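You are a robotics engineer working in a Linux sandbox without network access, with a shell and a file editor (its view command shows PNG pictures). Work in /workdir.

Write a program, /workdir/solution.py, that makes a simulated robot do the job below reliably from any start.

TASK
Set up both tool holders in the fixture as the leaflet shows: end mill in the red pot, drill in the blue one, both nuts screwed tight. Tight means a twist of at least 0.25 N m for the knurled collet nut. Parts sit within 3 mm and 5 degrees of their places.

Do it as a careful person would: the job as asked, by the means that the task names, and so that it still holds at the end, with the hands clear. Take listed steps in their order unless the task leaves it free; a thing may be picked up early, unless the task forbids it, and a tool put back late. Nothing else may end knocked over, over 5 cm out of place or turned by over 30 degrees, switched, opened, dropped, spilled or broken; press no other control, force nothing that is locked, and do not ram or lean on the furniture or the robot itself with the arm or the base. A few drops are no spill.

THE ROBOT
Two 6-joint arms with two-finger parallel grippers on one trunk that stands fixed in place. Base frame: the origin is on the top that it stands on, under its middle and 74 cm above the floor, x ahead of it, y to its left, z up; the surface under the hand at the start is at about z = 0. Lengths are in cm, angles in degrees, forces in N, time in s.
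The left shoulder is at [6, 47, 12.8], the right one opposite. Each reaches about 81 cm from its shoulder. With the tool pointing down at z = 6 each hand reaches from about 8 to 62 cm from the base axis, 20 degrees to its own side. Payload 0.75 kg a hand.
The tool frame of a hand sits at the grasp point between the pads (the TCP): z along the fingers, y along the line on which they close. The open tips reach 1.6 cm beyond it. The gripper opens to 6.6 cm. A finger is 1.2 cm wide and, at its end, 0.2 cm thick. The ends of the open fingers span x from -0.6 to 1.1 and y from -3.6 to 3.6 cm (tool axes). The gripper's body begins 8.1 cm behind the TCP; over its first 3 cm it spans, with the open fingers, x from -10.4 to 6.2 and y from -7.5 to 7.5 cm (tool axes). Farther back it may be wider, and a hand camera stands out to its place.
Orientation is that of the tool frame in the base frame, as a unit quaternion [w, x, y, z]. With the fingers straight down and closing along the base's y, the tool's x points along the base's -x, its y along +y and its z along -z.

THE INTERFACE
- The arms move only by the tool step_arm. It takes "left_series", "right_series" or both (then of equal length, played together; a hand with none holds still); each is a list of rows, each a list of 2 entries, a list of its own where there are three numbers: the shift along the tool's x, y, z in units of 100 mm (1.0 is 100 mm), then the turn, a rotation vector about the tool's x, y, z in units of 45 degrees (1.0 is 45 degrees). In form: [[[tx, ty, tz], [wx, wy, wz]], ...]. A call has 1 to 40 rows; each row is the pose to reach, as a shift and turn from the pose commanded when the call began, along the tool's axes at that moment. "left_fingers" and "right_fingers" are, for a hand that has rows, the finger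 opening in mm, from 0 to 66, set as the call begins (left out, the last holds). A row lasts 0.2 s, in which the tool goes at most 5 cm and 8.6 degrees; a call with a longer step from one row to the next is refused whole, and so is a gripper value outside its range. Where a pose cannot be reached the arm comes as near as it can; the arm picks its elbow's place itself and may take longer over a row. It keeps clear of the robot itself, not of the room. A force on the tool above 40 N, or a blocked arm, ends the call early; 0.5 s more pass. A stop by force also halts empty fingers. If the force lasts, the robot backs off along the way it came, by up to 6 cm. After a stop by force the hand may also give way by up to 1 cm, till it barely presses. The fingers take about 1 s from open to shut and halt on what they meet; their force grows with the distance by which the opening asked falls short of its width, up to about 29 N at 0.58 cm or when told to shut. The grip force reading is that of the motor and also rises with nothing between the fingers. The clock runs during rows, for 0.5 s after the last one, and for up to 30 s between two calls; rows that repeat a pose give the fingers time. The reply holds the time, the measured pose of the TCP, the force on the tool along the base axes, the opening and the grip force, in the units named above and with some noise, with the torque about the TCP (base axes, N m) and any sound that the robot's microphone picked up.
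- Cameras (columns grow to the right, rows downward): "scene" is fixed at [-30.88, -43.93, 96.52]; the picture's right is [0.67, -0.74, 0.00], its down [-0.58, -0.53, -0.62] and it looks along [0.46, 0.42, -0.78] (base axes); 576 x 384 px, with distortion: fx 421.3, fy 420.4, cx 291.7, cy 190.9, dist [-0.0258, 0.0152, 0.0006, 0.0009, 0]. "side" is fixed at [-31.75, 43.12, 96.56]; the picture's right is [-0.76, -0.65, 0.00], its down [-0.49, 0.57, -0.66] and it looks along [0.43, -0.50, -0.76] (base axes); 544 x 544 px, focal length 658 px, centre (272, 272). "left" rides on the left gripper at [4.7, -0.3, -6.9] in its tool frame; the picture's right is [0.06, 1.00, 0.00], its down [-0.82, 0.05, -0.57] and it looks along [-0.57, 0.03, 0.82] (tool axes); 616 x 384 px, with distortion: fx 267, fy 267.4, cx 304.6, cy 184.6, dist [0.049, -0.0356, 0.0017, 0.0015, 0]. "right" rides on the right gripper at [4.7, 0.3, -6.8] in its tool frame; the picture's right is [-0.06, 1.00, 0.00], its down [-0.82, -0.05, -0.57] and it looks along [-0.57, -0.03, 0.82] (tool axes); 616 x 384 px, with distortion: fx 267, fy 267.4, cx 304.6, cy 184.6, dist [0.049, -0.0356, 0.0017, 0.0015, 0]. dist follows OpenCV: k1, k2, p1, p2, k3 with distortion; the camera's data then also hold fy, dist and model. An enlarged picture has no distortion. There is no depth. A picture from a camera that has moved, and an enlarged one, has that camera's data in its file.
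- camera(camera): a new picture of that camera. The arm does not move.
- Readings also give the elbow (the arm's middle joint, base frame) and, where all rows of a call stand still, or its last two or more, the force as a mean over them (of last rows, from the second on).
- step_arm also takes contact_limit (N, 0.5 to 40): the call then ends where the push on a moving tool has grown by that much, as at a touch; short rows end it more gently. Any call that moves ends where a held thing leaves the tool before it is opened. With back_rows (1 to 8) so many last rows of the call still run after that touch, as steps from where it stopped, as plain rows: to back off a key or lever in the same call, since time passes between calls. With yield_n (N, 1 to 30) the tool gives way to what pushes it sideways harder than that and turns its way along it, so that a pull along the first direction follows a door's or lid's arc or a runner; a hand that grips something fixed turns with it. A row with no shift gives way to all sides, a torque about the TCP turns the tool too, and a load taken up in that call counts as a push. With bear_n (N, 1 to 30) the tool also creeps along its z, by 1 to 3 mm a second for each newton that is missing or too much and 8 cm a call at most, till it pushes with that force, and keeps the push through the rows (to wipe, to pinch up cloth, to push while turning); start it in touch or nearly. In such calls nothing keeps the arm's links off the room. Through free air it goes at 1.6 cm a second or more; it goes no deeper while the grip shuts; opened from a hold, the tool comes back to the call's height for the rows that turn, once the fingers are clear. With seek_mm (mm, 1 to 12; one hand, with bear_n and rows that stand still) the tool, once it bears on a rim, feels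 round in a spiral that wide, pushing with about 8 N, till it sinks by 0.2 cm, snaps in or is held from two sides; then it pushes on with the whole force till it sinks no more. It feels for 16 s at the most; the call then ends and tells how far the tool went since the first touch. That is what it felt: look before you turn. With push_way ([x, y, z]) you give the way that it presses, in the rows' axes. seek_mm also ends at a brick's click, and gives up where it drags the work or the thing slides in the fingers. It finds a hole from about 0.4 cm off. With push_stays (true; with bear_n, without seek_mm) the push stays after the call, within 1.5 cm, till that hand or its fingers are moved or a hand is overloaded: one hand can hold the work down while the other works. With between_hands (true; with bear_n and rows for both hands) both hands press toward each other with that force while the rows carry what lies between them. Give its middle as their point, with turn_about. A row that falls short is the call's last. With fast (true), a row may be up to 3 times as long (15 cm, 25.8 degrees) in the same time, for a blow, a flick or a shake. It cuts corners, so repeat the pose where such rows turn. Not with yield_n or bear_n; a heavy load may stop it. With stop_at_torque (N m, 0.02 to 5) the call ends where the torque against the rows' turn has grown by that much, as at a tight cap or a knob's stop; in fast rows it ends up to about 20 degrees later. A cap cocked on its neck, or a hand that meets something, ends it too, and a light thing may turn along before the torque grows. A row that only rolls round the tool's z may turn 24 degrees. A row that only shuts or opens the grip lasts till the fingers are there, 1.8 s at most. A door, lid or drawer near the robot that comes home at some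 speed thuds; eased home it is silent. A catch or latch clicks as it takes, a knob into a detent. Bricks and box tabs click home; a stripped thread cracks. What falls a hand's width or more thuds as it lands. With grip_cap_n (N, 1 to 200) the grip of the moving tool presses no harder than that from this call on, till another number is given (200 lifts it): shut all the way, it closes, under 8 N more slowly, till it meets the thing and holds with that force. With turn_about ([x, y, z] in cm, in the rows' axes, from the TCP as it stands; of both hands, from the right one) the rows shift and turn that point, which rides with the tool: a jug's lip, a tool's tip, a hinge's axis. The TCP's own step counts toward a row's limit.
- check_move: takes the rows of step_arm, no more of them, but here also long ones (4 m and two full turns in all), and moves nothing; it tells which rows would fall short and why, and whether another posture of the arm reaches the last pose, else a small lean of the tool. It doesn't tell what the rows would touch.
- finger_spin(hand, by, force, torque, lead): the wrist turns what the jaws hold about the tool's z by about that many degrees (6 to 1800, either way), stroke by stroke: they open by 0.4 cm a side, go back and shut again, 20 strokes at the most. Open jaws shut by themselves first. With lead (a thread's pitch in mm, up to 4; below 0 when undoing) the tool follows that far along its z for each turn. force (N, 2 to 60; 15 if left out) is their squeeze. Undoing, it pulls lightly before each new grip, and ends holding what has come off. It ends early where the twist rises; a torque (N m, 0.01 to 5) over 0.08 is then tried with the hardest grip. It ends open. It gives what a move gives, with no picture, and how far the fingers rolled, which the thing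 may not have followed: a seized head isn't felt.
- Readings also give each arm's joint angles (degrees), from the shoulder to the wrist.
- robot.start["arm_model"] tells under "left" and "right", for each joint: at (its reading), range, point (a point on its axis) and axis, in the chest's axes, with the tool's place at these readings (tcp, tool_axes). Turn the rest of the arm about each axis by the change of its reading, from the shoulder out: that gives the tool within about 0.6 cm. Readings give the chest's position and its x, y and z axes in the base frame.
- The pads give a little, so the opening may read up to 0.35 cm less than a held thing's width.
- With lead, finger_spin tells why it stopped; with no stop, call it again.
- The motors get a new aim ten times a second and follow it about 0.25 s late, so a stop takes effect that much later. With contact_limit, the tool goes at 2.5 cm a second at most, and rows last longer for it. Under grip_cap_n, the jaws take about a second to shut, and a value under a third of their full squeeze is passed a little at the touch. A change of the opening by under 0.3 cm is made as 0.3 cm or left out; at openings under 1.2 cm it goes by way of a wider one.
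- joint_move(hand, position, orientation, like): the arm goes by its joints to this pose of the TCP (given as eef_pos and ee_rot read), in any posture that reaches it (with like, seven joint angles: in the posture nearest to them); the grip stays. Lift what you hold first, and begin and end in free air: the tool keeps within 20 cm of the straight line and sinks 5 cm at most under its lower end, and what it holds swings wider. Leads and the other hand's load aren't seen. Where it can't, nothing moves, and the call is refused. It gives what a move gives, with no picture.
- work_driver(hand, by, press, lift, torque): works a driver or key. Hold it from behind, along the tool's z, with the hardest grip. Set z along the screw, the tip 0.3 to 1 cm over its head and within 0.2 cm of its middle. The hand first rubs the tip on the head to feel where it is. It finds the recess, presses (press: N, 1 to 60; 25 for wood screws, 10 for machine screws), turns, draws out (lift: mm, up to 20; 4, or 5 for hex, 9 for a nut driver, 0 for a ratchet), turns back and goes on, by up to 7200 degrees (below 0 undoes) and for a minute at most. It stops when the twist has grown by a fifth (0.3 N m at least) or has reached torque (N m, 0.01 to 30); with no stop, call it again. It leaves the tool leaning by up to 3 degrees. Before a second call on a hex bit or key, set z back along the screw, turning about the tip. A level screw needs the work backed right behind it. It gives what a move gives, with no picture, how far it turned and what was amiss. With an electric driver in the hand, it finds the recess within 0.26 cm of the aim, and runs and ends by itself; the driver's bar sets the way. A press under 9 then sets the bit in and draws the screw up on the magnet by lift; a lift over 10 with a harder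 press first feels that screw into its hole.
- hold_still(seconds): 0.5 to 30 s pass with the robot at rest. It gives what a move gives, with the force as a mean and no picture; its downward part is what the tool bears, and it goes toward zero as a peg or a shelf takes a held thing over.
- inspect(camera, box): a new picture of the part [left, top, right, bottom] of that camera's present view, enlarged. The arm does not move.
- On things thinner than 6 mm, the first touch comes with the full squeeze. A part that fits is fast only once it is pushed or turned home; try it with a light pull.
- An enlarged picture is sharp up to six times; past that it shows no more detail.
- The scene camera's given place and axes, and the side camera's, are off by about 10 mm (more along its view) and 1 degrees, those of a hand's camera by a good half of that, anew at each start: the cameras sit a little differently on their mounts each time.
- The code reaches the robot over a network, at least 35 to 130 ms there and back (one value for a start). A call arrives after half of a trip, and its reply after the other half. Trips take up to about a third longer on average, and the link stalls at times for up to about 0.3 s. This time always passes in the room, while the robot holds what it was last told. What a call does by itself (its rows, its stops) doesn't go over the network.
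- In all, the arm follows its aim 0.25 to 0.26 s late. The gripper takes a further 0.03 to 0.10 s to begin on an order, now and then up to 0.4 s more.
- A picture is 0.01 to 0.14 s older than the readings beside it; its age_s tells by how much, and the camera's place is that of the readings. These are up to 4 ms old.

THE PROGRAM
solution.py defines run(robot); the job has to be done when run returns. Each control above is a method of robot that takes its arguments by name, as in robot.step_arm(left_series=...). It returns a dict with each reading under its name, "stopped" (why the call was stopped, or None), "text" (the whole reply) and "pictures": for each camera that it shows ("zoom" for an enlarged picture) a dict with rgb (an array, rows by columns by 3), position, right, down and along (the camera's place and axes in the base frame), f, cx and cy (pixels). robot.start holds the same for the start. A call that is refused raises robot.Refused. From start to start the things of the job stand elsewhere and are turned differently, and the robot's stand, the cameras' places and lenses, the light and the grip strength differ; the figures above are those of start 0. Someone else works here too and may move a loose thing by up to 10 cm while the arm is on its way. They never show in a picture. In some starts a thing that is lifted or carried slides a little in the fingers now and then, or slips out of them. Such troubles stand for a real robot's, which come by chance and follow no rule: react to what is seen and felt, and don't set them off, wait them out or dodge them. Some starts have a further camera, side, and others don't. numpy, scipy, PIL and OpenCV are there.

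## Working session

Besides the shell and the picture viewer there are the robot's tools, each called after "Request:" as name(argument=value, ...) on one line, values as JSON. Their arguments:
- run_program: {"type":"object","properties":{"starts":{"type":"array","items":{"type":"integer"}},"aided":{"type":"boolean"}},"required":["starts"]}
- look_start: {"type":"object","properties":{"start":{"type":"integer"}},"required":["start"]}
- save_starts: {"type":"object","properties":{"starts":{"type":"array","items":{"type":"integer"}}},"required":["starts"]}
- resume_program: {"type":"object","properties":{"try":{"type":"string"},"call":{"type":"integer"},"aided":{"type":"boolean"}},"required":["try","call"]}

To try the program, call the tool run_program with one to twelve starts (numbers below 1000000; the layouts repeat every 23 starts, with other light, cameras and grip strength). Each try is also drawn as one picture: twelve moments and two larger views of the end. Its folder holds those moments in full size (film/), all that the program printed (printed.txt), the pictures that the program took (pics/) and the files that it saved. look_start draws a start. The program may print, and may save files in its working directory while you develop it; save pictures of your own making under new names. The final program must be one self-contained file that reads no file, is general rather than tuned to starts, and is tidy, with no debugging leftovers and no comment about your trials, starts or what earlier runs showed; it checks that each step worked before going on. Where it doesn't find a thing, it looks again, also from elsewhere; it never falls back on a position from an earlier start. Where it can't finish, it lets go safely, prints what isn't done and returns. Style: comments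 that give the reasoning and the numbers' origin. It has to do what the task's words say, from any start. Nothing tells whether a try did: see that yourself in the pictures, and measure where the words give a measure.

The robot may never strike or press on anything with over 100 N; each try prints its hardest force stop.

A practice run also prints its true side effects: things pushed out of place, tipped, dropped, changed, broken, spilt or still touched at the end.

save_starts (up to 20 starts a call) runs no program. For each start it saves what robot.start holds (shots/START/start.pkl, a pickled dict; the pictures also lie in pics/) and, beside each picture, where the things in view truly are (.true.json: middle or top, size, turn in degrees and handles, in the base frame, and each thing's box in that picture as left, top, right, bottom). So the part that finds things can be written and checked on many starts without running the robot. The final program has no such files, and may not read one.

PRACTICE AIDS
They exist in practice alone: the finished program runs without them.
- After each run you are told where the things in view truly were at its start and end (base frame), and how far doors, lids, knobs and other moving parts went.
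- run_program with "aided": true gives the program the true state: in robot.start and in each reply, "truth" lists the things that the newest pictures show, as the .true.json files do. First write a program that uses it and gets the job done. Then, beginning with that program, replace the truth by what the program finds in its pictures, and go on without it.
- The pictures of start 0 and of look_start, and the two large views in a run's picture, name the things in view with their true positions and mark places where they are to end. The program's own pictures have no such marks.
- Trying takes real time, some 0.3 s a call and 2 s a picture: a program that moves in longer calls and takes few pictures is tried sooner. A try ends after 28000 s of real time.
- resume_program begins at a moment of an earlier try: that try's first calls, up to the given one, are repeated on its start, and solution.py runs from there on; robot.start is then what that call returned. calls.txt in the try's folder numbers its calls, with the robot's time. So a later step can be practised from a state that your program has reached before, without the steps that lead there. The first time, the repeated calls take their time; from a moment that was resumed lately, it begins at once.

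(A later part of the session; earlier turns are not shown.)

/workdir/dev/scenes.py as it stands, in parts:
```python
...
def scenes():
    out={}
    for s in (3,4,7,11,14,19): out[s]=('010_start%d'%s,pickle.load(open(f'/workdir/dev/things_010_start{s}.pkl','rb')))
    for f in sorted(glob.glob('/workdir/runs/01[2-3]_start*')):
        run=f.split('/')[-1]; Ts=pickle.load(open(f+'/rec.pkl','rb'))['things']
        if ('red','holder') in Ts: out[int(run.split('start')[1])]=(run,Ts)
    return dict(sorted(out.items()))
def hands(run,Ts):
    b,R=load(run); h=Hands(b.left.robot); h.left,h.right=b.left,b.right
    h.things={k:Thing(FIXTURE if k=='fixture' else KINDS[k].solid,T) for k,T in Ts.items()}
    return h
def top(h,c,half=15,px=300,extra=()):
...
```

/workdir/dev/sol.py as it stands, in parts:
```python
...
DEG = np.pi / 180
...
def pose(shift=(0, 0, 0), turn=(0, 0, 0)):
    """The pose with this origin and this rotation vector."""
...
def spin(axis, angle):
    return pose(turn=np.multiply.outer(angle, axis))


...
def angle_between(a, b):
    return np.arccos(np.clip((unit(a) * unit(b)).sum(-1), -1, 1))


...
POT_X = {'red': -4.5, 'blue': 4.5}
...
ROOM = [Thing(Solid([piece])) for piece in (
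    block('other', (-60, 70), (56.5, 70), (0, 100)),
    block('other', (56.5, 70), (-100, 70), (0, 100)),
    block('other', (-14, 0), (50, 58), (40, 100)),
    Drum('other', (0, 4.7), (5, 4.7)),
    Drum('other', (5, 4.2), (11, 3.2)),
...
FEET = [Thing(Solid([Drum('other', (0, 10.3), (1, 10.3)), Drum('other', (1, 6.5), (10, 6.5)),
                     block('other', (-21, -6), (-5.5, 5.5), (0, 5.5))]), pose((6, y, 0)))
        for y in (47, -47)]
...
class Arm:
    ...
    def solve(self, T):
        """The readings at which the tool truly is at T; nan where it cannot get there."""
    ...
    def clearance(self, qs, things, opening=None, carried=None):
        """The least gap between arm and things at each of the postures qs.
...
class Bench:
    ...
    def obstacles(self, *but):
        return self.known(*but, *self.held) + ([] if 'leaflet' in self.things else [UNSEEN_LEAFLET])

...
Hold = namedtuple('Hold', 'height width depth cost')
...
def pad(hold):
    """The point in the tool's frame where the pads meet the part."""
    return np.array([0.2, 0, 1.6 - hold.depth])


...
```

```bash
cd /workdir && cat src/60_hands.py src/70_job.py
```

```text
# ---------------------------------------------------------------------------------------------
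# Taking parts up, carrying them and putting them down.
# ---------------------------------------------------------------------------------------------

# A way to hold a part: the height on it, its width there, how far the fingertips go past that
# point, and how much less it is liked than the best way.
Hold = namedtuple('Hold', 'height width depth cost')
BY_NOSE = [Hold(11.4 + up, 3.2, depth, abs(up) + 2 * (1.2 - depth))
           for up in (0, 0.6, -0.5) for depth in (1.2, 0.6)]
# This is only for moving a holder into the open. The flange, close by, keeps it from swinging.
BY_TAPER = [Hold(height, 2.97 - 0.3 * (6 - height), 0.8, 6 - height) for height in (6.0, 5.5, 5.0)]
HOLDS = {(colour, part): holds for colour, shank in (('red', 1.2), ('blue', 0.8)) for part, holds in (
    ('holder', BY_NOSE), ('collet', [Hold(2.75, 2.53, 0.75, 0), Hold(2.75, 2.53, 0.45, 1)]),
    ('cutter', [Hold(6.0, shank, 1.2, 0), Hold(6.0, shank, 0.2, 1)]), ('nut', [Hold(1.4, 4.12, 1.0, 0)]))}
MASSES = {'holder': 0.45, 'collet': 0.05, 'cutter': 0.05, 'nut': 0.1}  # kg, from steel's density
# Pinched at its nose with 13 N, a holder swings to within about 10 degrees of upright, yet it
# would only slide out below 5 N.
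LOOSE_PINCH = 13
HOVER = 7.0  # From this far off, the fingertips clear every part by 3 cm and the camera sees it.

Grasp = namedtuple('Grasp', 'arm hold grip opening')


def pad(hold):
    """The point in the tool's frame where the pads meet the part."""
    return np.array([0.2, 0, 1.6 - hold.depth])


def about(point, turn):
    return pose(point) @ turn @ pose(-point)


class Hands(Bench):
    """hold says how the part in the hand is held."""
    hold = None

    def survey(self, arm, names):
        """Find these things afresh, as any of them may have been moved."""
        last = {name: self.things.pop(name, None) for name in names}
        for name in names:
            self.find(arm, name, last[name])

    # -- taking up ----------------------------------------------------------------------------

    def grasps(self, arm, name, holds):
        """The clear ways to pinch a part across its axis, best first. A grasp turns about that
        axis and slants from it: at slant 0 the fingers come from the part's top end."""
        part, others = self.things[name], self.obstacles(name)
        turn, slant = grid(np.arange(0, 360, 6) * DEG, np.arange(-120, 121, 10) * DEG).T
        options = []
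        for hold in holds:
            hands = pose(hold.height * Z) @ spin(Z, turn) @ spin(Y, np.pi - slant) @ pose(-pad(hold))
            tools = part.T @ hands
            # Steep fingers are safest. A holder needs a level hinge to swing on; any other part
            # keeps its slant, which the hand must take on at the pot.
            cost = hold.cost + angle_between(tools[:, :3, 2], -Z) / (15 * DEG) + np.abs(arm.solve(tools)[:, 5]) / 2.5
            if name[1] == 'holder':
                cost += np.abs(tools[:, 2, 1]) * 6
            else:
                cost += np.abs(slant) / (12 * DEG) + np.maximum(np.abs(slant) - 50 * DEG, 0) / DEG + (slant < 0)
            for spare, extra in ((2.0, 0), (1.2, 0.6), (0.7, 1.5)):
                good = np.flatnonzero(cost < 9)
                options += [(cost[k] + extra, min(hold.width + spare, WIDE_OPEN), hold, hands[k]) for k in good]
        options.sort(key=lambda option: option[0])
        for first in range(0, len(options), 500):
            batch, found = options[first:first + 500], []
            for opening, hold in {option[1:3] for option in batch}:
                costs, hands = map(np.array, zip(*[(o[0], o[3]) for o in batch if o[1:3] == (opening, hold)]))
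                low, mid, high = (arm.solve(part.T @ hands @ pose(-back * Z)) for back in (0, 0.8, HOVER))
                room = arm.clearance(mid, others, opening)
                clear = (room > 0.2) & np.isfinite(high[:, 0])
                for qs, things, gape, least in ((low, others, opening, 0.12), (high, others, opening, 1.2),
                                                (low, [part], hold.width + 0.3, 0.02)):
                    if clear.any():
                        clear[clear] = arm.clearance(qs[clear], things, gape) > least
                costs += 4 * np.maximum(1 - room, 0)
                found += [(costs[k], Grasp(arm, hold, inverse(hands[k]), opening)) for k in np.flatnonzero(clear)]
            yield from (grasp for _, grasp in sorted(found, key=lambda item: item[0])[:20])

    def lift_path(self, grasp, name, tool):
        """Joint waypoints that bring a part clear of what it rests on or in, or None.

        A lying holder is stood up on its stud, so that nothing is dragged along. Near the wall
        lamp the arm may have to cut that arc short, or tilt the hand as it rises."""
        arm, T, others = grasp.arm, self.things[name].T, self.obstacles(name)
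        point, foot, swings = place(tool, pad(grasp.hold)), T[:3, 3], grasp.hold in BY_NOSE
        length, lean = np.linalg.norm(point - foot), angle_between(point - foot, Z) * swings
        angles = np.linspace(lean, 0, 2 + int(lean / (8 * DEG)))[1:]
        back = unit((foot - point) * (1, 1, 0)) * length
        # Only the stand's tubes are deep; everything else lets go of a part within 3 cm.
        in_tube = 'stand' in self.things and self.things['stand'].gap(place(T, [4 * Z]))[0] < -1
        rises = np.outer(np.linspace(0, 9 if in_tube or grasp.hold in BY_TAPER else 3, 5)[1:], Z)
        sideways = np.cross(Z, unit(point - arm.shoulder[:3, 3]))
        for tilt, share in product((0, 15, -15, 30, -30), (1, 0.5, 0)) if swings else [(0, 0)]:
            shifts = (share * np.outer(np.sin(lean) - np.sin(angles), back)
                      + length * np.outer(np.cos(angles) - np.cos(lean), Z))
            shifts = np.vstack([shifts, shifts[-1] + rises])
            turns = spin(sideways, tilt * DEG * np.linspace(0, 1, len(shifts)) * (not in_tube))
            qs = arm.solve(pose(shifts) @ about(point, turns) @ tool)
            if np.isfinite(qs).all() and np.abs(np.diff(qs, axis=0)).max() < 25 * DEG:
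                if (arm.clearance(qs, others, grasp.hold.width) > np.minimum(0.1 * shifts[:, 2], 1)).all():
                    return qs
        return None

    def choose(self, arms, name, holds):
        """The best grasp that can be followed through, or None."""
        for arm in arms:
            for grasp in self.grasps(arm, name, holds):
                if self.lift_path(grasp, name, self.things[name].T @ inverse(grasp.grip)) is not None:
                    return grasp
        return None

    def confirm(self, view, name):
        """Sharpen a part's pose from a near view. False if it is no longer there."""
        thing, others = self.things[name], self.known(name)
        view.expect([TABLE] + others)
        upright = thing.T[2, 2] > 0.9999
        spread = np.diag([0.25, 0.25] + ([0.03, 0.002, 0.002, 0.2] if upright else [0.08, 0.03, 0.03, 0.04]))
        guess, score = polish(thing.solid, thing.T[None], [view], spread)
        fit = Fit(thing.solid, guess, [view], others, spread)
        there = fit.support > 0.4 and score > 0.2 and np.linalg.norm(fit.T[:3, 3] - thing.T[:3, 3]) < 1.0
        if there:
            thing.T = fit.T
        return there

    def take(self, grasp, name):
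        """Go to just above a part, look once more, go down, shut the fingers and lift."""
        arm, hold, thing = self.use(grasp.arm), grasp.hold, self.things[name]
        before, tool = thing.T, thing.T @ inverse(grasp.grip)
        self.travel(arm, arm.solve(tool @ pose(-HOVER * Z)), opening=grasp.opening)
        view = self.look(arm)
        self.views.clear()
        if not self.confirm(view, name):
            raise Stuck(f'the {describe(name)} is no longer where it was')
        # The hand follows the part's axis, but not its turn about that axis, which does not matter.
        tool = pose(thing.T[:3, 3]) @ aligning(before[:3, 2], thing.T[:3, 2]) @ pose(-before[:3, 3]) @ tool
        near = tool @ pose(-(HOVER - 1) * Z)
        self.move(arm, np.vstack([arm.line(near), arm.line(tool @ pose(-0.3 * Z), near)]), 7, free=False)
        if not arm.settle(pad(hold), place(tool, pad(hold)), 0.1):
            raise Stuck(f'the fingers did not get down to the {describe(name)}')
        arm.fingers(0, LOOSE_PINCH if hold in BY_NOSE else 200)
        # The pads give by up to 0.35 cm.
        if not -0.4 < arm.opening - hold.width < 0.25:
            raise Stuck(f'the fingers missed the {describe(name)}')
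        grip = inverse(arm.tool) @ thing.T
        grip = about(pad(hold), aligning(grip[:3, 2], unit(grip[:3, 2] * (1, 0, 1)))) @ grip
        grip[1, 3] = 0
        path = self.lift_path(grasp, name, arm.tool)
        self.held[name], self.hold, arm.load = grip, hold, MASSES[name[1]]
        self.move(arm, path, 8, free=False)
        if hold in BY_NOSE:
            self.let_hang(arm, name)
        else:
            self.measure(arm, name, 14 * DEG if hold in BY_TAPER else 2 * DEG)

    # -- in the hand --------------------------------------------------------------------------

    def let_hang(self, arm, name):
        """Ease the pinch till the holder has swung down, and then grip it hard again."""
        arm.fingers(0, LOOSE_PINCH)
        arm.send(np.tile(arm.aim, (4, 1)))
        arm.fingers(0, 200)
        grip, up = self.held[name], rotate(inverse(arm.tool), Z)
        self.held[name] = about(pad(self.hold), aligning(grip[:3, 2], unit(up * (1, 0, 1)))) @ grip
        self.measure(arm, name, 14 * DEG)

    def measure(self, arm, name, swing=2 * DEG):
        """See how the part sits in the fingers. It can slide and swing between the pads only."""
        if arm.opening < 0.6 * self.hold.width:
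            self.let_go(arm)
            raise Stuck(f'the {describe(name)} slipped out of the fingers')
        view = self.look(arm)
        thing, others = self.things[name], self.known(name)
        view.expect([TABLE] + others)
        hinge = view.tool @ pose(pad(self.hold))
        sizes = np.array([0.1, 0.02, 0.15, 0.3 * DEG, swing, 0.3 * DEG])
        guess, _ = polish(thing.solid, thing.T[None], [view], freedom(thing.solid, thing.T, hinge, sizes))
        fit = Fit(thing.solid, guess, [view], others, freedom(thing.solid, guess, hinge, sizes))
        thing.T, self.held[name] = fit.T, inverse(view.tool) @ fit.T
        return view

    def let_go(self, arm):
        self.held.clear()
        self.views.clear()
        arm.fingers(min(self.hold.width + 1.4, WIDE_OPEN))
        arm.load = 0.0

    def posture(self, arm, name, grip, foot, drop):
        """Joints that hold a part upright with its foot at this point, and from which it can go
        straight down by drop; None if there are none."""
        tools = pose(foot) @ spin(Z, np.arange(0, 360, 5) * DEG) @ inverse(grip)
        # The first is a centimetre too high, to have some reach in hand for corrections.
        beyond, high, low = (arm.solve(pose(z * Z) @ tools) for z in (1.0, 0, -drop))
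        good = np.flatnonzero(np.isfinite(beyond + low).all(1) & (np.abs(high - low).max(1) < 50 * DEG))
        if not len(good):
            return None
        others = [thing for key, thing in self.things.items() if key[0] != name[0] and key != 'fixture']
        gaps = arm.clearance(low[good], others + FEET + ROOM, self.hold.width + 1.4)
        cost = np.abs(high[good, 5]) + np.abs(high[good, 3]) - high[good, 2] - np.minimum(gaps, 3)
        best = np.argmin(cost + 99 * (gaps < 0.7))
        return high[good[best]] if gaps[best] >= 0.7 else None

    def line_up(self, arm, name, foot, tolerance):
        """By sight, bring the held part upright with its foot at this point."""
        for _ in range(4):
            self.measure(arm, name)
            T = self.things[name].T
            if np.linalg.norm(T[:3, 3] - foot) < 0.6 and angle_between(T[:3, 2], Z) < 1.5 * DEG:
                break
            path = arm.line(pose(foot) @ aligning(T[:3, 2], Z) @ pose(-T[:3, 3]) @ arm.tool)
            if np.isfinite(path).all():
                self.move(arm, path, 5)
        if not arm.settle(self.held[name][:3, 3], foot, tolerance):
            raise Stuck(f'the {describe(name)} cannot be lined up')

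    def lower(self, arm, by, speed=5):
        """Go straight down (up, for less than 0). Returns how far short of that the hand stops."""
        goal = pose(-by * Z) @ arm.tool
        self.move(arm, arm.line(goal), speed, free=False)
        return arm.tool[2, 3] - goal[2, 3]

    def withdraw(self, arm, by=HOVER):
        """Back off along the fingers, as far as the arm reaches that way."""
        path = arm.line(arm.tool @ pose(-by * Z))
        self.move(arm, path[np.isfinite(path[:, 0])], 10, free=False)

    def put_down(self, arm, name):
        """Set the held part on a free piece of table, upright or lying as it is nearer to being."""
        solid, grip = KINDS[name].solid, self.held[name]
        T = arm.tool @ grip
        upright = T[2, 2] > 0.7
        level = aligning(T[:3, 2], Z if upright else unit(T[:3, 2] * (1, 1, 0))) @ pose(-T[:3, 3]) @ T
        level = pose((solid.middle[2] if upright else solid.high[1]) * Z) @ level @ pose(-solid.middle)
        # From 30 to 45 cm off its shoulder, an arm can come at a part from any side.
        bearings, reaches, yaws = RNG.uniform((-130, 30, -180), (-20, 45, 180), (600, 3)).T
        spots = arm.shoulder[:3, 3] * (1, 1, 0) + rotate(spin(Z, arm.sign * bearings * DEG), [X])[:, 0] * reaches[:, None]
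        poses = pose(spots) @ spin(Z, yaws * DEG) @ level
        others = self.obstacles()
        axis = place(poses, np.outer(np.linspace(solid.low[2], solid.high[2], 5), Z)).reshape(-1, 3)
        room = np.min([thing.gap(axis).reshape(-1, 5).min(1) for thing in others], 0) - solid.high[1]
        low, high = (arm.solve(pose(z * Z) @ poses @ inverse(grip)) for z in (0, HOVER))
        cost = effort(arm.q, high + 0 * low) + np.abs(high[:, 5]) - 1.5 * np.minimum(room, 6)
        for k in np.argsort(cost)[:min(40, np.isfinite(cost).sum())]:
            if room[k] > 2 and (arm.clearance(np.array([low[k], high[k]]), others, WIDE_OPEN) > (0.1, 2)).all():
                self.travel(arm, high[k], 15)
                self.measure(arm, name, 8 * DEG)
                T = self.things[name].T
                self.lower(arm, place(T, solid.creases[:, :3])[:, 2].min() - 0.1)
                self.things[name].T = arm.tool @ self.held[name]
                self.let_go(arm)
                self.withdraw(arm)
                return
        raise Stuck(f'there is no room to put the {describe(name)} down')
# ---------------------------------------------------------------------------------------------
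# The job.
# ---------------------------------------------------------------------------------------------

# Heights of the parts' lower ends over the table when they are in place.
SEATS = {'holder': 2.0, 'collet': 12.7, 'cutter': 12.0, 'nut': 13.8}
KEY_TOP = 10.0


class Job(Hands):

    def seat(self, name, z=None):
        """The pose of a part in its place, or with its lower end at the height z."""
        return self.things['fixture'].T @ pose((POT_X[name[0]], 0, SEATS[name[1]] if z is None else z))

    def inspect(self, arm, name, heights):
        """Look at a part in its pot from two sides, and fit its height and its turn."""
        solid, others = KINDS[name].solid, self.known(name)
        self.things[name] = Thing(solid, self.seat(name, heights[0]))
        views = []
        for _ in range(2):
            views.append(self.look_over(arm, name, views, 25 * DEG))
            views[-1].expect([TABLE] + others)
        yaws = np.arange(0, 180, 5 if solid is HOLDER else 180) * DEG
        poses = np.array([self.seat(name, z) @ spin(Z, yaws) for z in np.arange(*heights, 0.1)]).reshape(-1, 4, 4)
        scores = rate(solid, poses, views, 4)
        spread = np.diag([0.05, 0.05, 0.1, 0.01, 0.01, 0.06])
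        guess, _ = polish(solid, poses[np.argsort(-scores)[:6]], views, spread)
        fit = Fit(solid, guess, views, others, spread * 2)
        self.things[name].T = fit.T
        return fit

    def load_holder(self, name):
        """Put a holder into its pot. It will mostly come to rest on the keys."""
        grasp = self.choose([self.left], name, BY_NOSE)
        if grasp is None:
            grasp = self.choose([self.left], name, BY_TAPER)
            if grasp is None:
                raise Stuck(f'the fingers cannot get at the {describe(name)}')
            self.take(grasp, name)
            self.put_down(grasp.arm, name)
            self.survey(grasp.arm, [name])
            grasp = self.choose([self.left], name, BY_NOSE)
        arm = grasp.arm
        self.take(grasp, name)
        foot, rest = self.seat(name, KEY_TOP + 1.2)[:3, 3], KEY_TOP - 7.23 + 0.15
        # The far pot is beyond the reach of an upright hand, so the holder is let hang from a
        # hand that is tilted outward.
        for tilt in (20, 32, 44, None):
            q = self.posture(arm, name, self.held[name], foot, foot[2] - rest)
            if q is not None or tilt is None:
                break
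            point = foot + (self.hold.height + 1) * Z
            q = arm.solve(pose(point) @ tool_attitude(arm, point, tilt * DEG) @ pose(-pad(self.hold)))
            if np.isfinite(q).all():
                self.travel(arm, q, 15)
                self.let_hang(arm, name)
        if q is None:
            raise Stuck(f'the {describe(name)} cannot be held over its pot')
        self.travel(arm, q, 15)
        self.line_up(arm, name, foot, 0.15)
        if self.lower(arm, 4) > 0.7:
            raise Stuck(f'the {describe(name)} missed its pot')
        self.lower(arm, (arm.tool @ self.held[name])[2, 3] - rest)
        self.let_go(arm)
        self.things[name].T = self.seat(name, rest)
        self.withdraw(arm, 5)

    def turn_holder(self, name, angle):
        """Turn a holder that rests on the keys, bearing down lightly till its slots drop over them."""
        arm, hold = self.use(self.right), BY_NOSE[0]
        self.hold, T = hold, self.things[name].T
        grip = inverse(pose(hold.height * Z) @ spin(Y, np.pi) @ pose(-(1.6 - hold.depth) * Z))
        rolls = np.arange(0, 360, 10) * DEG
        starts = self.seat(name, T[2, 3]) @ spin(Z, rolls) @ inverse(grip)
        sweep = np.linspace(0, angle + np.sign(angle) * 10 * DEG, 8)
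        best, best_cost = None, np.inf
        for start in starts:
            qs = arm.solve(np.concatenate([[start @ pose(-4.5 * Z)], start @ spin(Z, -sweep)]))
            if np.isfinite(qs).all() and np.abs(np.diff(qs, axis=0)).max() < 40 * DEG:
                cost = np.abs(qs[:, 5]).max() - min(arm.clearance(qs, self.obstacles(name), 4.6).min(), 3)
                best, best_cost = (start, cost) if cost < best_cost else (best, best_cost)
        self.travel(arm, arm.solve(best @ pose(-4.5 * Z)), opening=4.6)
        self.look(arm)
        self.move(arm, arm.line(best @ pose(-0.3 * Z)), 6, free=False)
        arm.settle(np.zeros(3), best[:3, 3], 0.06)
        arm.fingers(0, 15)
        before = arm.tool
        near = angle - np.sign(angle) * 10 * DEG
        if abs(angle) > 12 * DEG:
            self.move(arm, arm.line(before @ spin(Z, -near)), 8, free=False)
        down = before @ pose(0.9 * Z)
        self.move(arm, arm.line(down @ spin(Z, -near)), 4, free=False)
        self.move(arm, arm.line(down @ spin(Z, -sweep[-1]), down @ spin(Z, -near)), 0.1, free=False)
        self.let_go(arm)
        self.withdraw(arm, 5)
```

```bash
cd /workdir && cat build.py dev/hooks.py dev/hooks2.py dev/util.py dev/x_hold.py dev/t12.py dev/ed.py dev/scenes.py dev/t11.py dev/fake.py
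```

```text
import sys,glob
src='\n\n'.join(open(f).read().rstrip('\n')+'\n' for f in sorted(glob.glob('/workdir/src/*.py')))
open('/workdir/dev/sol.py','w').write(src)
extra=sys.argv[1:] 
if extra==['lib']: sys.exit()
if extra!=['final']:
    for f in ['dev/hooks.py','dev/hooks2.py']+extra: src+='\n\n'+open('/workdir/'+f).read()
open('/workdir/solution.py','w').write(src)
print(len(src.splitlines()),'lines')
# ===== dev hooks (not in the final program) =====
import pickle as _pk, time as _tm, traceback as _tb
np.set_printoptions(precision=2, suppress=True, linewidth=200)
_LOG = open('log.txt', 'w')
_STATE = dict(t=0.0, n=0, views=[], calls=[], truth={}, bench=None, npic=0)
def log(*a):
    print(f"[{_STATE['n']:3d} {_STATE['t']:6.1f} c{_tm.process_time():5.0f}]", *a, file=_LOG, flush=True)
class _Spy:
    def __init__(s, r):
        s.r = r; s.start = r.start; s.Refused = r.Refused; s.note(r.start)
    def note(s, r):
        _STATE['t'] = r.get('time', _STATE['t'])
        _STATE['last_truth'] = r.get('truth')
    def __getattr__(s, name):
        def call(**kw):
            r = getattr(s.r, name)(**kw); _STATE['n'] += 1; s.note(r)
            _STATE['calls'].append((name, kw, {k: v for k, v in r.items() if k != 'pictures'}))
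            extra = [l for l in r['text'].split('\n') if any(w in l for w in ('leant', 'out of reach', 'sound', 'heard', 'thud', 'click', 'crack'))]
            if r.get('stopped') or extra: log('!!', name, r.get('stopped'), extra)
            return r
        return call
_vinit = View.__init__
def _view_init(s, picture, arm):
    _vinit(s, picture, arm); s.anchored = False
    s.rec = dict(n=_STATE['n'], side=arm.side, q=arm.q, opening=arm.opening, load=arm.load, meta={k: v for k, v in picture.items() if k != 'rgb'},
                 png=cv2.imencode('.jpg', picture['rgb'], [1, 98, cv2.IMWRITE_JPEG_SAMPLING_FACTOR, cv2.IMWRITE_JPEG_SAMPLING_FACTOR_444])[1], truth=_STATE.get('last_truth'))
    _STATE['views'].append(s.rec)
View.__init__ = _view_init
_vplace = View.place
def _snap(b):
    return {k: t.T.copy() for k, t in b.things.items()}
_look = Bench.look
def _bench_look(s, arm, *a, **k):
    v = _look(s, arm, *a, **k)
    v.rec.update(terms=arm.terms.copy(), seat=arm.seat, mount=arm.mount, things=_snap(s), anchored=v.anchored, table=arm.table_colour)
    log('look', len(_STATE['views']) - 1, arm.side, 'tcp', v.tool[:3, 3], 'q', (arm.q / DEG).round(), 'anch', v.anchored, _STATE.get('fit'))
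    return v
Bench.look = _bench_look
_finit = Fit.__init__
def _fit_init(s, solid, guess, *a, **k):
    _finit(s, solid, guess, *a, **k)
    _STATE['fit'] = (round(float(s.support), 2), s.count, round(float(np.linalg.norm(place(s.T, solid.middle) - place(guess, solid.middle))), 2))
Fit.__init__ = _fit_init
_binit = Bench.__init__
def _bench_init(s, robot):
    _STATE['bench'] = s; _binit(s, robot)
Bench.__init__ = _bench_init
def _save():
    b = _STATE['bench']
    _pk.dump(dict(views=_STATE['views'], calls=_STATE['calls'], things=_snap(b), arms={a.side: dict(terms=a.terms, seat=a.seat, mount=a.mount, table=a.table_colour, sightings=a.sightings) for a in (b.left, b.right)}), open('rec.pkl', 'wb'))
def wrap_run(f):
    def run(robot):
        try: f(_Spy(robot))
        except Exception:
            log(_tb.format_exc()); print(_tb.format_exc()[-200:])
        finally: _save()
    return run
_spot = Bench.spot
def _bench_spot(s, name, *a):
    _STATE['fit'] = None; T, sure = _spot(s, name, *a)
    log('spot', name, sure, None if T is None else (place(T, KINDS[name].solid.middle), round(angle_between(T[:3, 2], Z) / DEG)), _STATE.get('fit'))
    return T, sure
Bench.spot = _bench_spot
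if 'run' in globals(): run = wrap_run(run)
def _P(T): return f'{T[:3,3]} tilt {angle_between(T[:3,2],Z)/DEG:.1f}'
def _trace(cls, name, show):
    f = getattr(cls, name)
    def g(s, *a, **k):
        r = f(s, *a, **k)
        try: log(name, show(s, r, *a, **k))
        except Exception as e: log(name, 'show failed', repr(e))
        return r
    setattr(cls, name, g)
def _grip(g): return f'foot {g[:3,3]} slant {np.arctan2(-g[0,2],-g[2,2])/DEG:.1f} side {np.arcsin(g[1,2])/DEG:.1f}'
_trace(Hands, 'choose', lambda s, g, arms, n, holds: f'{n} ' + ('None' if g is None else f'{tuple(g.hold)[:3]} open {g.opening:.1f} {_grip(g.grip)}'))
_trace(Hands, 'confirm', lambda s, r, v, n: f"{r} {_P(s.things[n].T)} {_STATE['fit']}")
_trace(Hands, 'measure', lambda s, r, a, n, *x: f"{_grip(s.held[n])} | {_P(s.things[n].T)} {_STATE['fit']} w {a.opening}")
_trace(Hands, 'lower', lambda s, r, a, by, *x: f"{by:.2f} short {r:.2f} tcp {a.tool[:3,3]} F {a.reply[a.side+'_ft_force']}")
_trace(Arm, 'settle', lambda a, r, p, t, tol: f"{r} miss {t-place(a.tool,p)}")
_trace(Arm, 'fingers', lambda a, r, *x: f"{x} -> {a.opening} {a.squeeze} z {a.tool[2,3]:.2f}")
_trace(Job, 'inspect', lambda s, r, a, n, *x: f"{n} {_P(inverse(s.seat(n,0))@r.T)} yaw {wrap(heading((inverse(s.seat(n))@r.T)[:3,0]),np.pi)/DEG:.1f} {r.support:.2f} {r.count}")
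_follow = Arm.follow
def _arm_follow(s, path, speed=20.0, free=True, **k):
    r = _follow(s, path, speed, free, **k); e = s.tool[:3, 3] - s.tool_at(np.asarray(path)[-1], s.load)[:3, 3]
    log('  go', s.side[0], 'v', speed, 'tcp', s.tool[:3, 3], 'err', e, 'dq', (s.q - np.asarray(path)[-1]) / DEG, 'F', np.array(s.reply[s.side + '_ft_force']).round(), 'M', s.reply[s.side + '_moment'][2])
    return r
Arm.follow = _arm_follow
def _after(cls, name):
    f = getattr(cls, name)
    def g(s, *a, **k):
        r = f(s, *a, **k); _STATE['views'][-1]['after'] = _snap(s); return r
    setattr(cls, name, g)
for _n in ('confirm', 'measure', 'inspect'): _after(Job, _n)
import sys,time,pickle,glob,json,os; sys.path[:0]=['/workdir/dev','/workdir']
import sol; from sol import *
from mont import mont
np.set_printoptions(precision=2,suppress=True,linewidth=190)
def pic(path):
    j=json.load(open(path[:-4]+'.json')); j['rgb']=cv2.imread(path)[...,::-1]; return j
def draw(v,items,scale=1.5,others=None,text=''):
    im=cv2.resize((255*(v.rgb[...,::-1]/255.)**0.7).astype(np.uint8),None,fx=scale,fy=scale,interpolation=cv2.INTER_CUBIC)
    for k,(solid,T) in enumerate(items):
        rows=solid.outline(place(inverse(T),v.eye)); W=place(T,rows[:,:3]); L=place(inverse(v.T),W); ok=v.shows(L)
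        for s2,T2 in items:
            if T2 is not T: ok[ok]=~Thing(s2,T2).hides(v.eye,W[ok])
        for u in (v.project(L[ok])+.5)*scale-.5: cv2.circle(im,tuple((u*16).round().astype(int).tolist()),12,[(0,255,255),(255,0,255),(255,255,0),(0,128,255)][k%4],-1,cv2.LINE_AA,4)
    cv2.putText(im,text,(4,16),0,.55,(255,255,255),1,cv2.LINE_AA)
    return im
class Stub:
    def __init__(s,start): s.start=start
    def camera(s,camera): return dict(pictures={camera:s.next})
def start_of(run):
    return pickle.load(open('/workdir/shots/%d/start.pkl'%int(run.split('start')[1]),'rb'))
def load(run):
    """views of a dev run, with the calibration that the run ended with"""
    R=pickle.load(open(f'/workdir/runs/{run}/rec.pkl','rb')); V=[]; b=None
    for r in R['views']:
        p=dict(r['meta']); p['rgb']=cv2.imdecode(r['png'],1); r['pic']=p
    st=dict(R['calls'][0][2]); st['pictures']={r['side']:r['pic'] for r in R['views'][:2]}
    b=Bench(Stub(st))
    for a in (b.left,b.right):
        A=R['arms'][a.side]; a.terms,a.seat,a.mount,a.table_colour,a.sightings=A['terms'],A['seat'],A['mount'],A['table'],A['sightings']
    return b,R
def view(b,r,then=False):
    a=getattr(b,r['side']); a.q,a.opening,a.load=r['q'],r['opening'],r['load']
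    if then and 'terms' in r: a.terms,a.mount,a.seat=r['terms'],r['mount'],r['seat']
    v=View(r['pic'],a); v.rec=r; return v
def state(run,k,cls=None,back=14):
    """the bench as it was just after view k"""
    b,R=load(run); h=(cls or Hands)(b.left.robot); h.left,h.right=b.left,b.right
    for r in R['views'][2:k+1]:
        a=getattr(h,r['side'])
        if 'terms' in r: a.terms,a.mount,a.seat=r['terms'],r['mount'],r['seat']
        a.q,a.opening,a.load=r['q'],r['opening'],r['load']
    r=R['views'][k]
    h.things={n:Thing(FIXTURE if n=='fixture' else KINDS[n].solid,T) for n,T in r['things'].items()}
    h.views=[view(h,x) for x in R['views'][max(2,k+1-back):k+1]]
    for a in (h.left,h.right): a.first_view.place()
    return h,R
def show(run,ks,names=None,scale=1.0,cols=2,crop=None,nxt=0):
    """views ks of a run, with the things as known just after (nxt=1: as known at the next look)"""
    b,R=load(run); ims=[]
    for k in ks:
        r=R['views'][k]; v=view(b,r,True); Ts=r.get('after',r['things'])
        items=[(FIXTURE if n=='fixture' else KINDS[n].solid,T) for n,T in Ts.items() if names is None and not isinstance(n,str) or names and (n in names or n[1] in names)]
        im=draw(v,items,scale,text=f'{run} {k}')
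        if crop: im=im[int(crop[1]*scale):int(crop[3]*scale),int(crop[0]*scale):int(crop[2]*scale)]
        ims.append(im)
    ims+=[ims[0]*0]*(-len(ims)%cols)
    return np.vstack([np.hstack(ims[i:i+cols]) for i in range(0,len(ims),cols)])
@wrap_run
def run(robot):
    b=Job(robot)
    b.get_bearings(b.use(b.right)); b.get_bearings(b.use(b.left))
    b.survey(b.left,('leaflet','stand',('red','holder'),('blue','holder')))
    cols=sorted(POT_X,key=lambda c:-np.linalg.norm(b.seat((c,'holder'))[:3,3]-b.left.shoulder[:3,3]))
    first,second=[(c,'holder') for c in cols]
    if b.choose([b.left],first,BY_NOSE) is None: b.things[first],b.things[second]=b.things[second],b.things[first]
    for n in (first,second): b.load_holder(n)
    b.use(b.right); b.survey(b.right,['board'])
    for n in (first,second):
        for k in range(3):
            fit=b.inspect(b.right,n,(1.6,3.2))
            if fit.T[2,3]<2.35: break
            b.turn_holder(n,-wrap(heading((inverse(b.seat(n))@fit.T)[:3,0]),np.pi))
    b.park(b.right)
from util import *
h,R=state('013_start6',13); v=h.views[-1]; n=('blue','holder')
v.expect([TABLE]+h.known(n))
P=[pose((x,0,z))@spin(Y,np.pi+s*DEG)@pose(-11.4*Z)@spin(Z,y*DEG) for x in np.arange(-1,2,.25) for z in np.arange(-1.5,2,.25) for s in range(-20,70,5) for y in (0,45,90,135)]
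P=v.tool@np.array(P); sc=rate(HOLDER,P,[v],12); ims=[]
for k in np.argsort(-sc)[:3]:
    T,s=polish(HOLDER,P[k:k+1],[v],np.diag([.15,.15,.15,.05,.05,.3])); f=Fit(HOLDER,T,[v],[],np.diag([.2,.2,.2,.05,.05,.3]),(10,8,6,4,3,2,2)); g=inverse(v.tool)@f.T
    print(round(s,2),round(f.support,2),f.count,'pt11.4',place(g,11.4*Z),'slant',np.arctan2(-g[0,2],-g[2,2])/DEG,'tilt',angle_between(f.T[:3,2],Z)/DEG)
    ims.append(draw(v,[(HOLDER,f.T)],2)[:500,300:900])
cv2.imwrite('v/a.png',np.hstack(ims))
print([t for t in R['views'][13]['truth'] if 'holder' in t['name']], v.tool[:3])
def edit(p,*pairs):
    p='/workdir/'+p; s=open(p).read()
    for a,b in zip(pairs[::2],pairs[1::2]):
        assert s.count(a)==1,(s.count(a),a)
        s=s.replace(a,b)
    open(p,'w').write(s)
def between(p,a,b,new):
    p='/workdir/'+p; s=open(p).read(); i=s.index(a); j=s.index(b,i) if b else len(s)
    open(p,'w').write(s[:i]+new+s[j:])
from data import *
def scenes():
    out={}
    for s in (3,4,7,11,14,19): out[s]=('010_start%d'%s,pickle.load(open(f'/workdir/dev/things_010_start{s}.pkl','rb')))
    for f in sorted(glob.glob('/workdir/runs/01[2-3]_start*')):
        run=f.split('/')[-1]; Ts=pickle.load(open(f+'/rec.pkl','rb'))['things']
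        if ('red','holder') in Ts: out[int(run.split('start')[1])]=(run,Ts)
    return dict(sorted(out.items()))
def hands(run,Ts):
    b,R=load(run); h=Hands(b.left.robot); h.left,h.right=b.left,b.right
    h.things={k:Thing(FIXTURE if k=='fixture' else KINDS[k].solid,T) for k,T in Ts.items()}
    return h
def top(h,c,half=15,px=300,extra=()):
    g=grid(np.linspace(half,-half,px//2),np.linspace(half,-half,px//2))+c[:2]; eye=np.r_[c[:2],400.]; rays=unit(np.c_[g,0*g[:,0]+3]-eye)
    d,p=np.full(len(g),1e4),np.zeros(len(g),int)
    for t in [TABLE]+list(h.things.values())+FEET+ROOM[3:5]+list(extra):
        a,b=t.cast(eye,rays); p=np.where(a<d,b,p); d=np.minimum(a,d)
    col=np.array([(90,130,70),(220,220,220),(170,170,170),(50,50,50),(150,200,210),(0,0,200),(200,80,0),(0,200,220),(120,60,120),(255,255,255),(20,20,20),(120,90,90)])
    z=400+rays[:,2]*d; im=(col[p]*(0.7+0.03*np.clip(z,0,10))[:,None]).reshape(px//2,px//2,3).astype(np.uint8)
    return cv2.resize(im,(px,px))
from scenes import *
for s,(run,Ts) in scenes().items():
    h=hands(run,Ts)
    for n in [k for k in h.things if k[1]=='holder']:
        T=h.things[n].T; t0=time.time()
        g=h.choose([h.left],n,BY_NOSE) or h.choose([h.left],n,BY_TAPER); x='NONE'
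        if g:
            tool=T@inverse(g.grip); x=f"{tuple(g.hold)[:3]} o{g.opening-g.hold.width:.1f} t{angle_between(tool[:3,2],-Z)/DEG:.0f} g{h.left.clearance(h.left.solve(tool@pose(-.8*Z))[None],h.obstacles(n),g.opening)[0]:.1f}"
        print(s,n[0],x,round(time.time()-t0,1),end=' | ')
    print()
# kinematic stand-in for the robot: checks that the planning code runs; pictures are the start's
import pickle,numpy as np,sys,os
class Fake:
    class Refused(Exception): pass
    def __init__(s,S,start):
        s.S=S; s.start=pickle.load(open(f'/workdir/shots/{start}/start.pkl','rb')); s.r=dict(s.start)
        s.a={h:S.Arm(s,h) for h in('left','right')}; s.T={h:a.nominal(a.q) for h,a in s.a.items()}
    def step_arm(s,**kw):
        S=s.S
        for h,a in s.a.items():
            if h+'_series' in kw:
                P=s.T[h]@S.twist(np.array(kw[h+'_series']).reshape(-1,6)*np.repeat([10,np.pi/4],3)); A=np.concatenate([s.T[h][None],P]); d=S.untwist(S.inverse(A[:-1])@A[1:])
                assert np.linalg.norm(d[:,:3],axis=1).max()<5 and np.linalg.norm(d[:,3:],axis=1).max()<8.6*S.DEG
                s.T[h]=P[-1]; q=S.joint_angles(S.inverse(a.shoulder)@P[-1])/S.DEG*np.where([1,0,0,1,0,1],-a.sign,1)
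                s.r[h+'_joint angles']=np.insert(q,2,0).round(1); s.r[h+'_eef_pos']=P[-1][:3,3]; s.r[h+'_ee_rot']=np.roll(S.Rotation.from_matrix(P[-1][:3,:3]).as_quat(),1); s.r['time']+=.2*len(P)+.5
        return dict(s.r)
    def camera(s,camera):
        C=s.T[camera]@s.a[camera].told_mount; p=dict(s.start['pictures'][camera]); p.update(position=C[:3,3],right=C[:3,0],down=C[:3,1],along=C[:3,2]); return dict(text='',pictures={camera:p})
if __name__=='__main__':
    sys.path.insert(0,'/workdir'); os.makedirs('/tmp/f',exist_ok=True); os.chdir('/tmp/f'); import solution as S
    S.run(Fake(S,int(sys.argv[1]))); print(open('log.txt').read()[-3000:])
```

```bash
cd /workdir && ls runs runs/013_start6 runs/013_start6/film && cat runs/013_start6/log.txt | tail -50 | cut -c1-220
```

```text
runs:
002_start0
003_start0
004_start2
005_start0
005_start2
005_start7
006_start17
007_start0
007_start7
008_start0
008_start11
008_start7
009_start0
009_start7
010_start0
010_start11
010_start14
010_start15
010_start16
010_start19
010_start2
010_start3
010_start4
010_start6
010_start7
010_start8
011_start11
011_start14
011_start3
012_start1
012_start10
012_start12
012_start13
012_start15
012_start16
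012_start18
012_start2
012_start5
012_start6
012_start8
012_start9
013_start1
013_start6
013_start7

runs/013_start6:
calls.txt
film
film.png
log.txt
pics
printed.txt
rec.pkl
solution.py

runs/013_start6/film:
00_0s.png
01_9s.png
02_16s.png
03_26s.png
04_36s.png
05_47s.png
06_65s.png
07_70s.png
08_76s.png
09_84s.png
10_90s.png
11_90s.png
[ 18   39.1 c    8] look 9 left tcp [13.45 -4.44 22.85] q [-81.  28.  51.  -1.  92. -67.] anch True (0.86, 400, 0.14)
[ 18   39.1 c   10] spot leaflet True (array([44.08, -8.36, 13.37]), 0) (0.68, 258, 0.12)
[ 18   39.1 c   11] spot stand True (array([12.4 , 19.08,  4.4 ]), 0) (0.81, 416, 0.05)
[ 18   39.1 c   13] spot ('red', 'holder') False (array([29.76, 13.4 ,  2.24]), 90) None
[ 19   47.4 c   14]   go l v 20 tcp [22.49  4.95 19.27] err [-0.03  0.03  0.1 ] dq [-0.01 -0.18  0.08 -0.02 -0.01 -0.18] F [-5. 16. -5.] M -0.07
[ 20   47.4 c   14] look 10 left tcp [22.5   4.96 19.25] q [-75.  35.  48.  16. 118. -56.] anch False (0.8, 60, 0.05)
[ 20   47.4 c   16] spot ('red', 'holder') False (array([29.79, 13.44,  2.2 ]), 90) None
[ 21   53.2 c   16]   go l v 20 tcp [28.6  17.94 18.45] err [-0.13  0.13 -0.08] dq [-0.07 -0.1   0.25  0.08  0.18 -0.26] F [ 7. -9.  3.] M -0.04
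[ 22   53.2 c   16] look 11 left tcp [28.64 18.03 18.46] q [-50.  -1. 100.  -3.  77.  22.] anch False (0.6, 114, 0.05)
[ 22   53.2 c   19] spot ('red', 'holder') True (array([29.75, 13.36,  2.23]), 90) (0.65, 1024, 0.11)
[ 22   53.2 c   21] spot ('blue', 'holder') True (array([10.6 , 13.86,  2.88]), 65) (0.71, 640, 0.03)
[ 22   53.2 c   24] choose ('blue', 'holder') None
[ 22   53.2 c   25] choose ('blue', 'holder') (11.4, 3.2, 1.2) open 5.2 foot [11.43  0.   -1.58] slant 100.0 side 0.0
[ 23   64.7 c   25]   go l v 20.0 tcp [27.7   9.47  9.16] err [-0.05  0.   -0.1 ] dq [-0.04  0.06  0.1  -0.02 -0.11  0.06] F [ 1. -1.  4.] M 0.06
[ 24   64.7 c   25] look 12 left tcp [27.71  9.55  9.12] q [-66.   9. 108.  16.  48.  14.] anch False (0.78, 73, 0.08)
[ 24   64.7 c   26] confirm True [29.61 19.87  2.39] tilt 90.9 (0.61, 196, 0.1)
[ 25   67.5 c   26]   go l v 7 tcp [29.76  8.31  3.03] err [ 0.02 -0.07  0.14] dq [-0.03  0.07 -0.49 -0.18  0.63  0.27] F [-5.  7.  2.] M 0.12
[ 26   68.9 c   26]   go l v 4 tcp [29.95  8.12  2.76] err [ 0.13 -0.22  0.15] dq [ 0.1  -0.08 -0.07 -0.06 -0.61 -0.07] F [-2.  2.  3.] M 0.11
[ 27   70.3 c   26]   go l v 4 tcp [29.9   8.38  2.61] err [ 0.07  0.04 -0.08] dq [ 0.    0.12  0.02  0.38 -0.04 -0.33] F [-3.  5.  1.] M -0.12
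[ 27   70.3 c   26] settle True miss [-0.07 -0.04  0.01]
[ 28   71.9 c   26] fingers (0, 13) -> 2.96 12.2 z 2.46
[ 29   75.9 c   26]   go l v 8 tcp [29.73 14.01 16.89] err [ 0.11 -0.11 -0.13] dq [ 0.06  0.51 -0.41 -0.03  0.2  -0.  ] F [  1.  -1. -12.] M -0.07
[ 30   76.7 c   26] fingers (0, 13) -> 2.81 12.7 z 16.93
[ 32   78.9 c   26] fingers (0, 200) -> 2.77 20.3 z 17.05
[ 33   78.9 c   26] look 13 left tcp [29.79 14.1  17.02] q [-60.   0. 103.  12.  63.  25.] anch False (0.0, 0, 0.0)
[ 33   78.9 c   26] measure foot [-1.96  0.02 11.71] slant -12.8 side -0.1 | [33.01 10.61  6.14] tilt 26.1 (0.37, 174, 0.06) w 2.77
[ 34   83.8 c   26]   go l v 15 tcp [ 15.93 -11.25  23.71] err [-0.15 -0.01 -0.33] dq [-0.26  0.19  0.19  0.35  0.02  0.11] F [ -2.  16. -11.] M -0.02
[ 35   85.9 c   26] !! step_arm stopped in row 1 (left hand): the held thing left the tool; the commanded pose is now the measured one []
[ 35   85.9 c   26] fingers (0, 13) -> 0.0 16.3 z 24.22
[ 37   88.1 c   26] fingers (0, 200) -> 0.0 16.6 z 24.17
[ 38   90.0 c   26] fingers (4.6,) -> 4.64 0.0 z 24.01
[ 38   90.0 c   26] Traceback (most recent call last):
  File "solution.py", line 1820, in run
    try: f(_Spy(robot))
         ~^^^^^^^^^^^^^
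  File "solution.py", line 1867, in run
    for n in (first,second): b.load_holder(n)
                             ~~~~~~~~~~~~~^^^
  File "solution.py", line 1726, in load_holder
    self.let_hang(arm, name)
    ~~~~~~~~~~~~~^^^^^^^^^^^
  File "solution.py", line 1579, in let_hang
    self.measure(arm, name, 14 * DEG)
    ~~~~~~~~~~~~^^^^^^^^^^^^^^^^^^^^^
  File "solution.py", line 1838, in g
    r = f(s, *a, **k)
  File "solution.py", line 1585, in measure
    raise Stuck(f'the {describe(name)} slipped out of the fingers')
<run_path>.Stuck: the holder for the blue pot slipped out of the fingers
```

View /workdir/start0/pics/000_side.png

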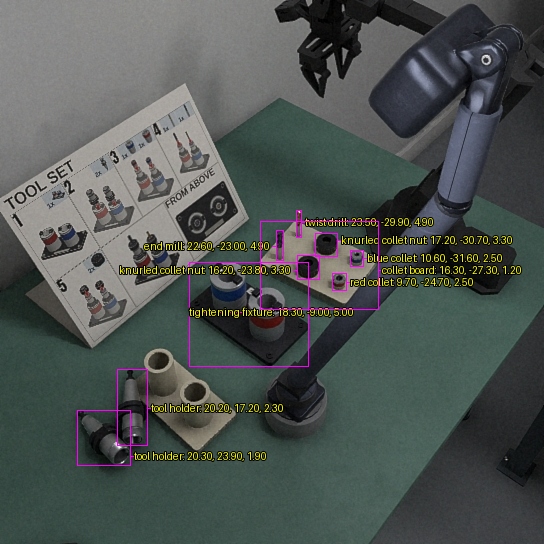

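```bash
cd /workdir
python3 build.py lib; cat > dev/t13.py <<'E'
from scenes import *
H=Hold(8.2,4.6,1.0,0)
def hands_(h,turn,s): return pose(h.height*Z)@spin(Z,turn)@spin(Y,np.pi-s)@pose(-pad(h))
SL=np.array([-90,-80,-70,-60,-50,-40,-30,0,30,40,50,60,70,80,90])
print('slants',SL)
for s,(run,Ts) in scenes().items():
    h=hands(run,Ts); a=h.left; turn=np.arange(0,360,5)*DEG
    rows=[]
    for c in POT_X:
        T=h.things['fixture'].T@pose((POT_X[c],0,3.1)); n=[]
        for sl in SL:
            tools=T@hands_(H,turn,sl*DEG); lo,hi=a.solve(tools),a.solve(pose(9*Z)@tools); ok=np.isfinite(lo+hi).all(1)&(np.abs(lo-hi).max(1)<50*DEG)
            if ok.any(): ok[ok]=a.clearance(lo[ok],[t for k,t in h.things.items() if k[1]!='holder']+FEET+ROOM,5.6)>0.05
            n.append(int(ok.sum()))
        rows.append(f"pot {np.linalg.norm(T[:2,3]-(6,47)):.0f} "+''.join('%3d'%k for k in n))
    for nm in [k for k in h.things if k[1]=='holder']:
        T=h.things[nm].T; n=[]
        for sl in SL:
            tools=T@hands_(H,turn,sl*DEG); lo,hi=a.solve(tools),a.solve(tools@pose(-6*Z)); ok=np.isfinite(lo+hi).all(1)
            if T[2,2]<.9: ok&=np.abs(tools[:,2,1])<.4
            if ok.any(): ok[ok]=(a.clearance(lo[ok],h.obstacles(nm),5.6)>0.2)
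            n.append(int(ok.sum()))
        rows.append(f"t{angle_between(T[:3,2],Z)/DEG:5.0f} "+''.join('%3d'%k for k in n))
    print('%2d'%s,rows[0],'|',rows[2]); print('  ',rows[1],'|',rows[3] if len(rows)>3 else '')
E
cd dev && python3 t13.py
```

```text
slants [-90 -80 -70 -60 -50 -40 -30   0  30  40  50  60  70  80  90]
 1 pot 47   2  6  5  7 25 30 31 69 49 36 25 23 19  4  5 | t   90   1  5  5  3  3  4  0  0  0  0  4  4  5  5  5
   pot 56   2  5  9 10 15 17 20  0 29 30 20  8  8  7  4 | t   91   2  0  0  0  0  0  0  0  0  0  0  0  0  0  1
 2 pot 47   1  5 15 13 24 30 31 68 49 31 24 23 25 21  8 | t   90   0  0  0  0  0  0  0  0  0  0  1  0  0  0  0
   pot 55   0  4  6 10 14 18 17  0 31 31 18  9  7  7  5 | t   90   4  1  2  1  0  0  0  0  0  0  0  0  0  3  2
 3 pot 47   0  1  5 10 24 27 30 68 48 31 22 22 23 19  3 | t    9   0  0  0  2  0  0  8 28 14  9  2  2  0  0  0
   pot 56   0  0  5  9 15 17 16  0 29 30 18  7  7  7  0 | t   76   0  0  0  0  0  0  0  0  0  0  0  0  0  0  0
 4 pot 57   0  2 10 10 22 28 26  0 28 30 26 15  8  6  4 | t    0   0  0  4  4  5  4 20 36 23 18  7  5  5  4  4
   pot 48   0  4  8 10 24 30 46 68 48 46 38 26 26  8  7 | t   90   0  0  2  5  6  5  0  0  0  0  8  6  2  0  0
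 5 pot 47   1  8  9 10 24 28 29 68 48 30 25 23 26 17  8 | t   75   0  0  0  0  0  0  0  0  0  0  0  0  0  0  0
   pot 56   0  4  8 10 14 17 17  0 30 27 17  7  7  6  4 | t   90   4  2  2  2  4  4  0  0  0  0  2  3  2  2  4
 6 pot 50   5  6 21 18 22 27 32 68 43 42 28 20 23 23  7 | t   65   0  1  0  0  0  0  0  0  0  0  0  0  0  2  4
   pot 59   0  1  5  8 14 22 21  0 23 26 24  8  5  5  2 | t   26   0  2 10 15 20 22 39 48 34 33 32 14  7  3  2
 7 pot 47   0  5  6  6 25 26 29 68 49 29 23 20 22  3  5 | t    0   0  0  0  0  0  0 16 34 30 23  1  0  0  0  0
   pot 56   0  3  5 10 16 17 17  0 28 30 20  7  7  6  4 | t   89   5  2  2  2  1  1  0  0  0  0  6  7  6  6  7
 8 pot 55   0  0  2  3 13 21 30  0 33 33 24  6  2  1  0 | t   97   7  0  0  0  0  0  0  0  0  0  0  0  0  0  3
   pot 47   0  0  0  0 19 37 44 68 48 44 40 26 21  2  1 | 
 9 pot 47   0  3 13 14 24 29 31 68 49 31 22 23 26 12  4 | t   90   0  0  0  0  0  0  0  0  0  0  0  0  0  0  0
   pot 56   0  3  8  9 14 16 17  0 28 29 17  6  8  6  4 | t   91   5  1  0  0  0  2  0  0  0  0  0  0  0  0  4
10 pot 52   0  0  9  8 18 23 22 68 33 37 20  6  8  7  0 | t   94   1  1  0  0  0  0  0  0  0  0  0  0  0  0  1
   pot 52   0  0  5  9 27 38 36 68 37 37 33 16 19 16  1 | t   65   0  0  0  0  0  0  0  0  0  0  0  0  0  0  0
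11 pot 53   4  6 18 23 28 36 34  0 37 37 31 20 19 18  6 | t   90   0  0  0  0  0  0  0  0  0  0  0  0  0  0  0
   pot 52   0  0 10  8 18 23 21 69 37 29 20 10  8  9  0 | t    0   0 19 25 28 43 52 53 69 51 50 44 25 28 22 15
12 pot 47   3  4 13 12 25 28 31 68 50 29 25 22 26 18  4 | t   89   2  3  1  2  0  0  0  0  0  0  0  0  2  1  0
   pot 56   0  0  9 10 13 17 16  0 30 31 18  6  7  5  2 | t   90   0  0  0  0  0  0  0  0  0  0  0  0  0  0  0
13 pot 47   9 13 18 17 23 30 30 69 49 31 24 23 23 24 12 | t   90   1  0  0  0  0  0  0  0  0  0  0  0  0  0  0
   pot 56   2  5  8 10 14 17 18  0 28 29 18  8  8  7  5 | 
14 pot 47   3  7  9 10 25 29 30 68 49 31 25 23 23 16  8 | t   89   0  0  0  0  0  0  0  0  0  0  0  0  0  0  0
   pot 56   2  5  8 10 15 17 16  0 30 30 18  8  7  6  4 | t    1   0  0 13 13 14 13 28 39 30 29 16 16 16 14 10
16 pot 47   3  7  8  8 25 29 30 68 49 31 26 22 10  6  6 | t   83   0  0  0  0  0  0  0  0  0  0  0  0  0  0  0
   pot 56   2  2  8 10 16 17 17  0 32 26 18  7  7  7  4 | t   76  10  2  0  0  0  0  0  0  0  0  0  0  0  1  6
19 pot 47   2  6  6  8 24 28 30 69 49 31 25 23 25  9  9 | t   83   0  0  0  0  0  0  0  0  0  0  0  0  0  0  0
   pot 56   0  4  8  9 15 17 17  0 30 27 17  7  6  6  5 | t   90   2  2  2  3  5  5  0  0  0  0  6  5  2  2  2
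```

```bash
cd /workdir/dev && cat > t14.py <<'E'
from scenes import *
ims=[]
for s,(run,Ts) in scenes().items():
    h=hands(run,Ts); im=top(h,np.array([17,11.]),24,300)
    cv2.putText(im,str(s),(4,16),0,.6,(255,255,255),1,cv2.LINE_AA); ims.append(im)
cv2.imwrite('../v/a.png',np.vstack([np.hstack(ims[i:i+4]) for i in range(0,16,4)]))
E
python3 t14.py
```

```text
(no output)
```

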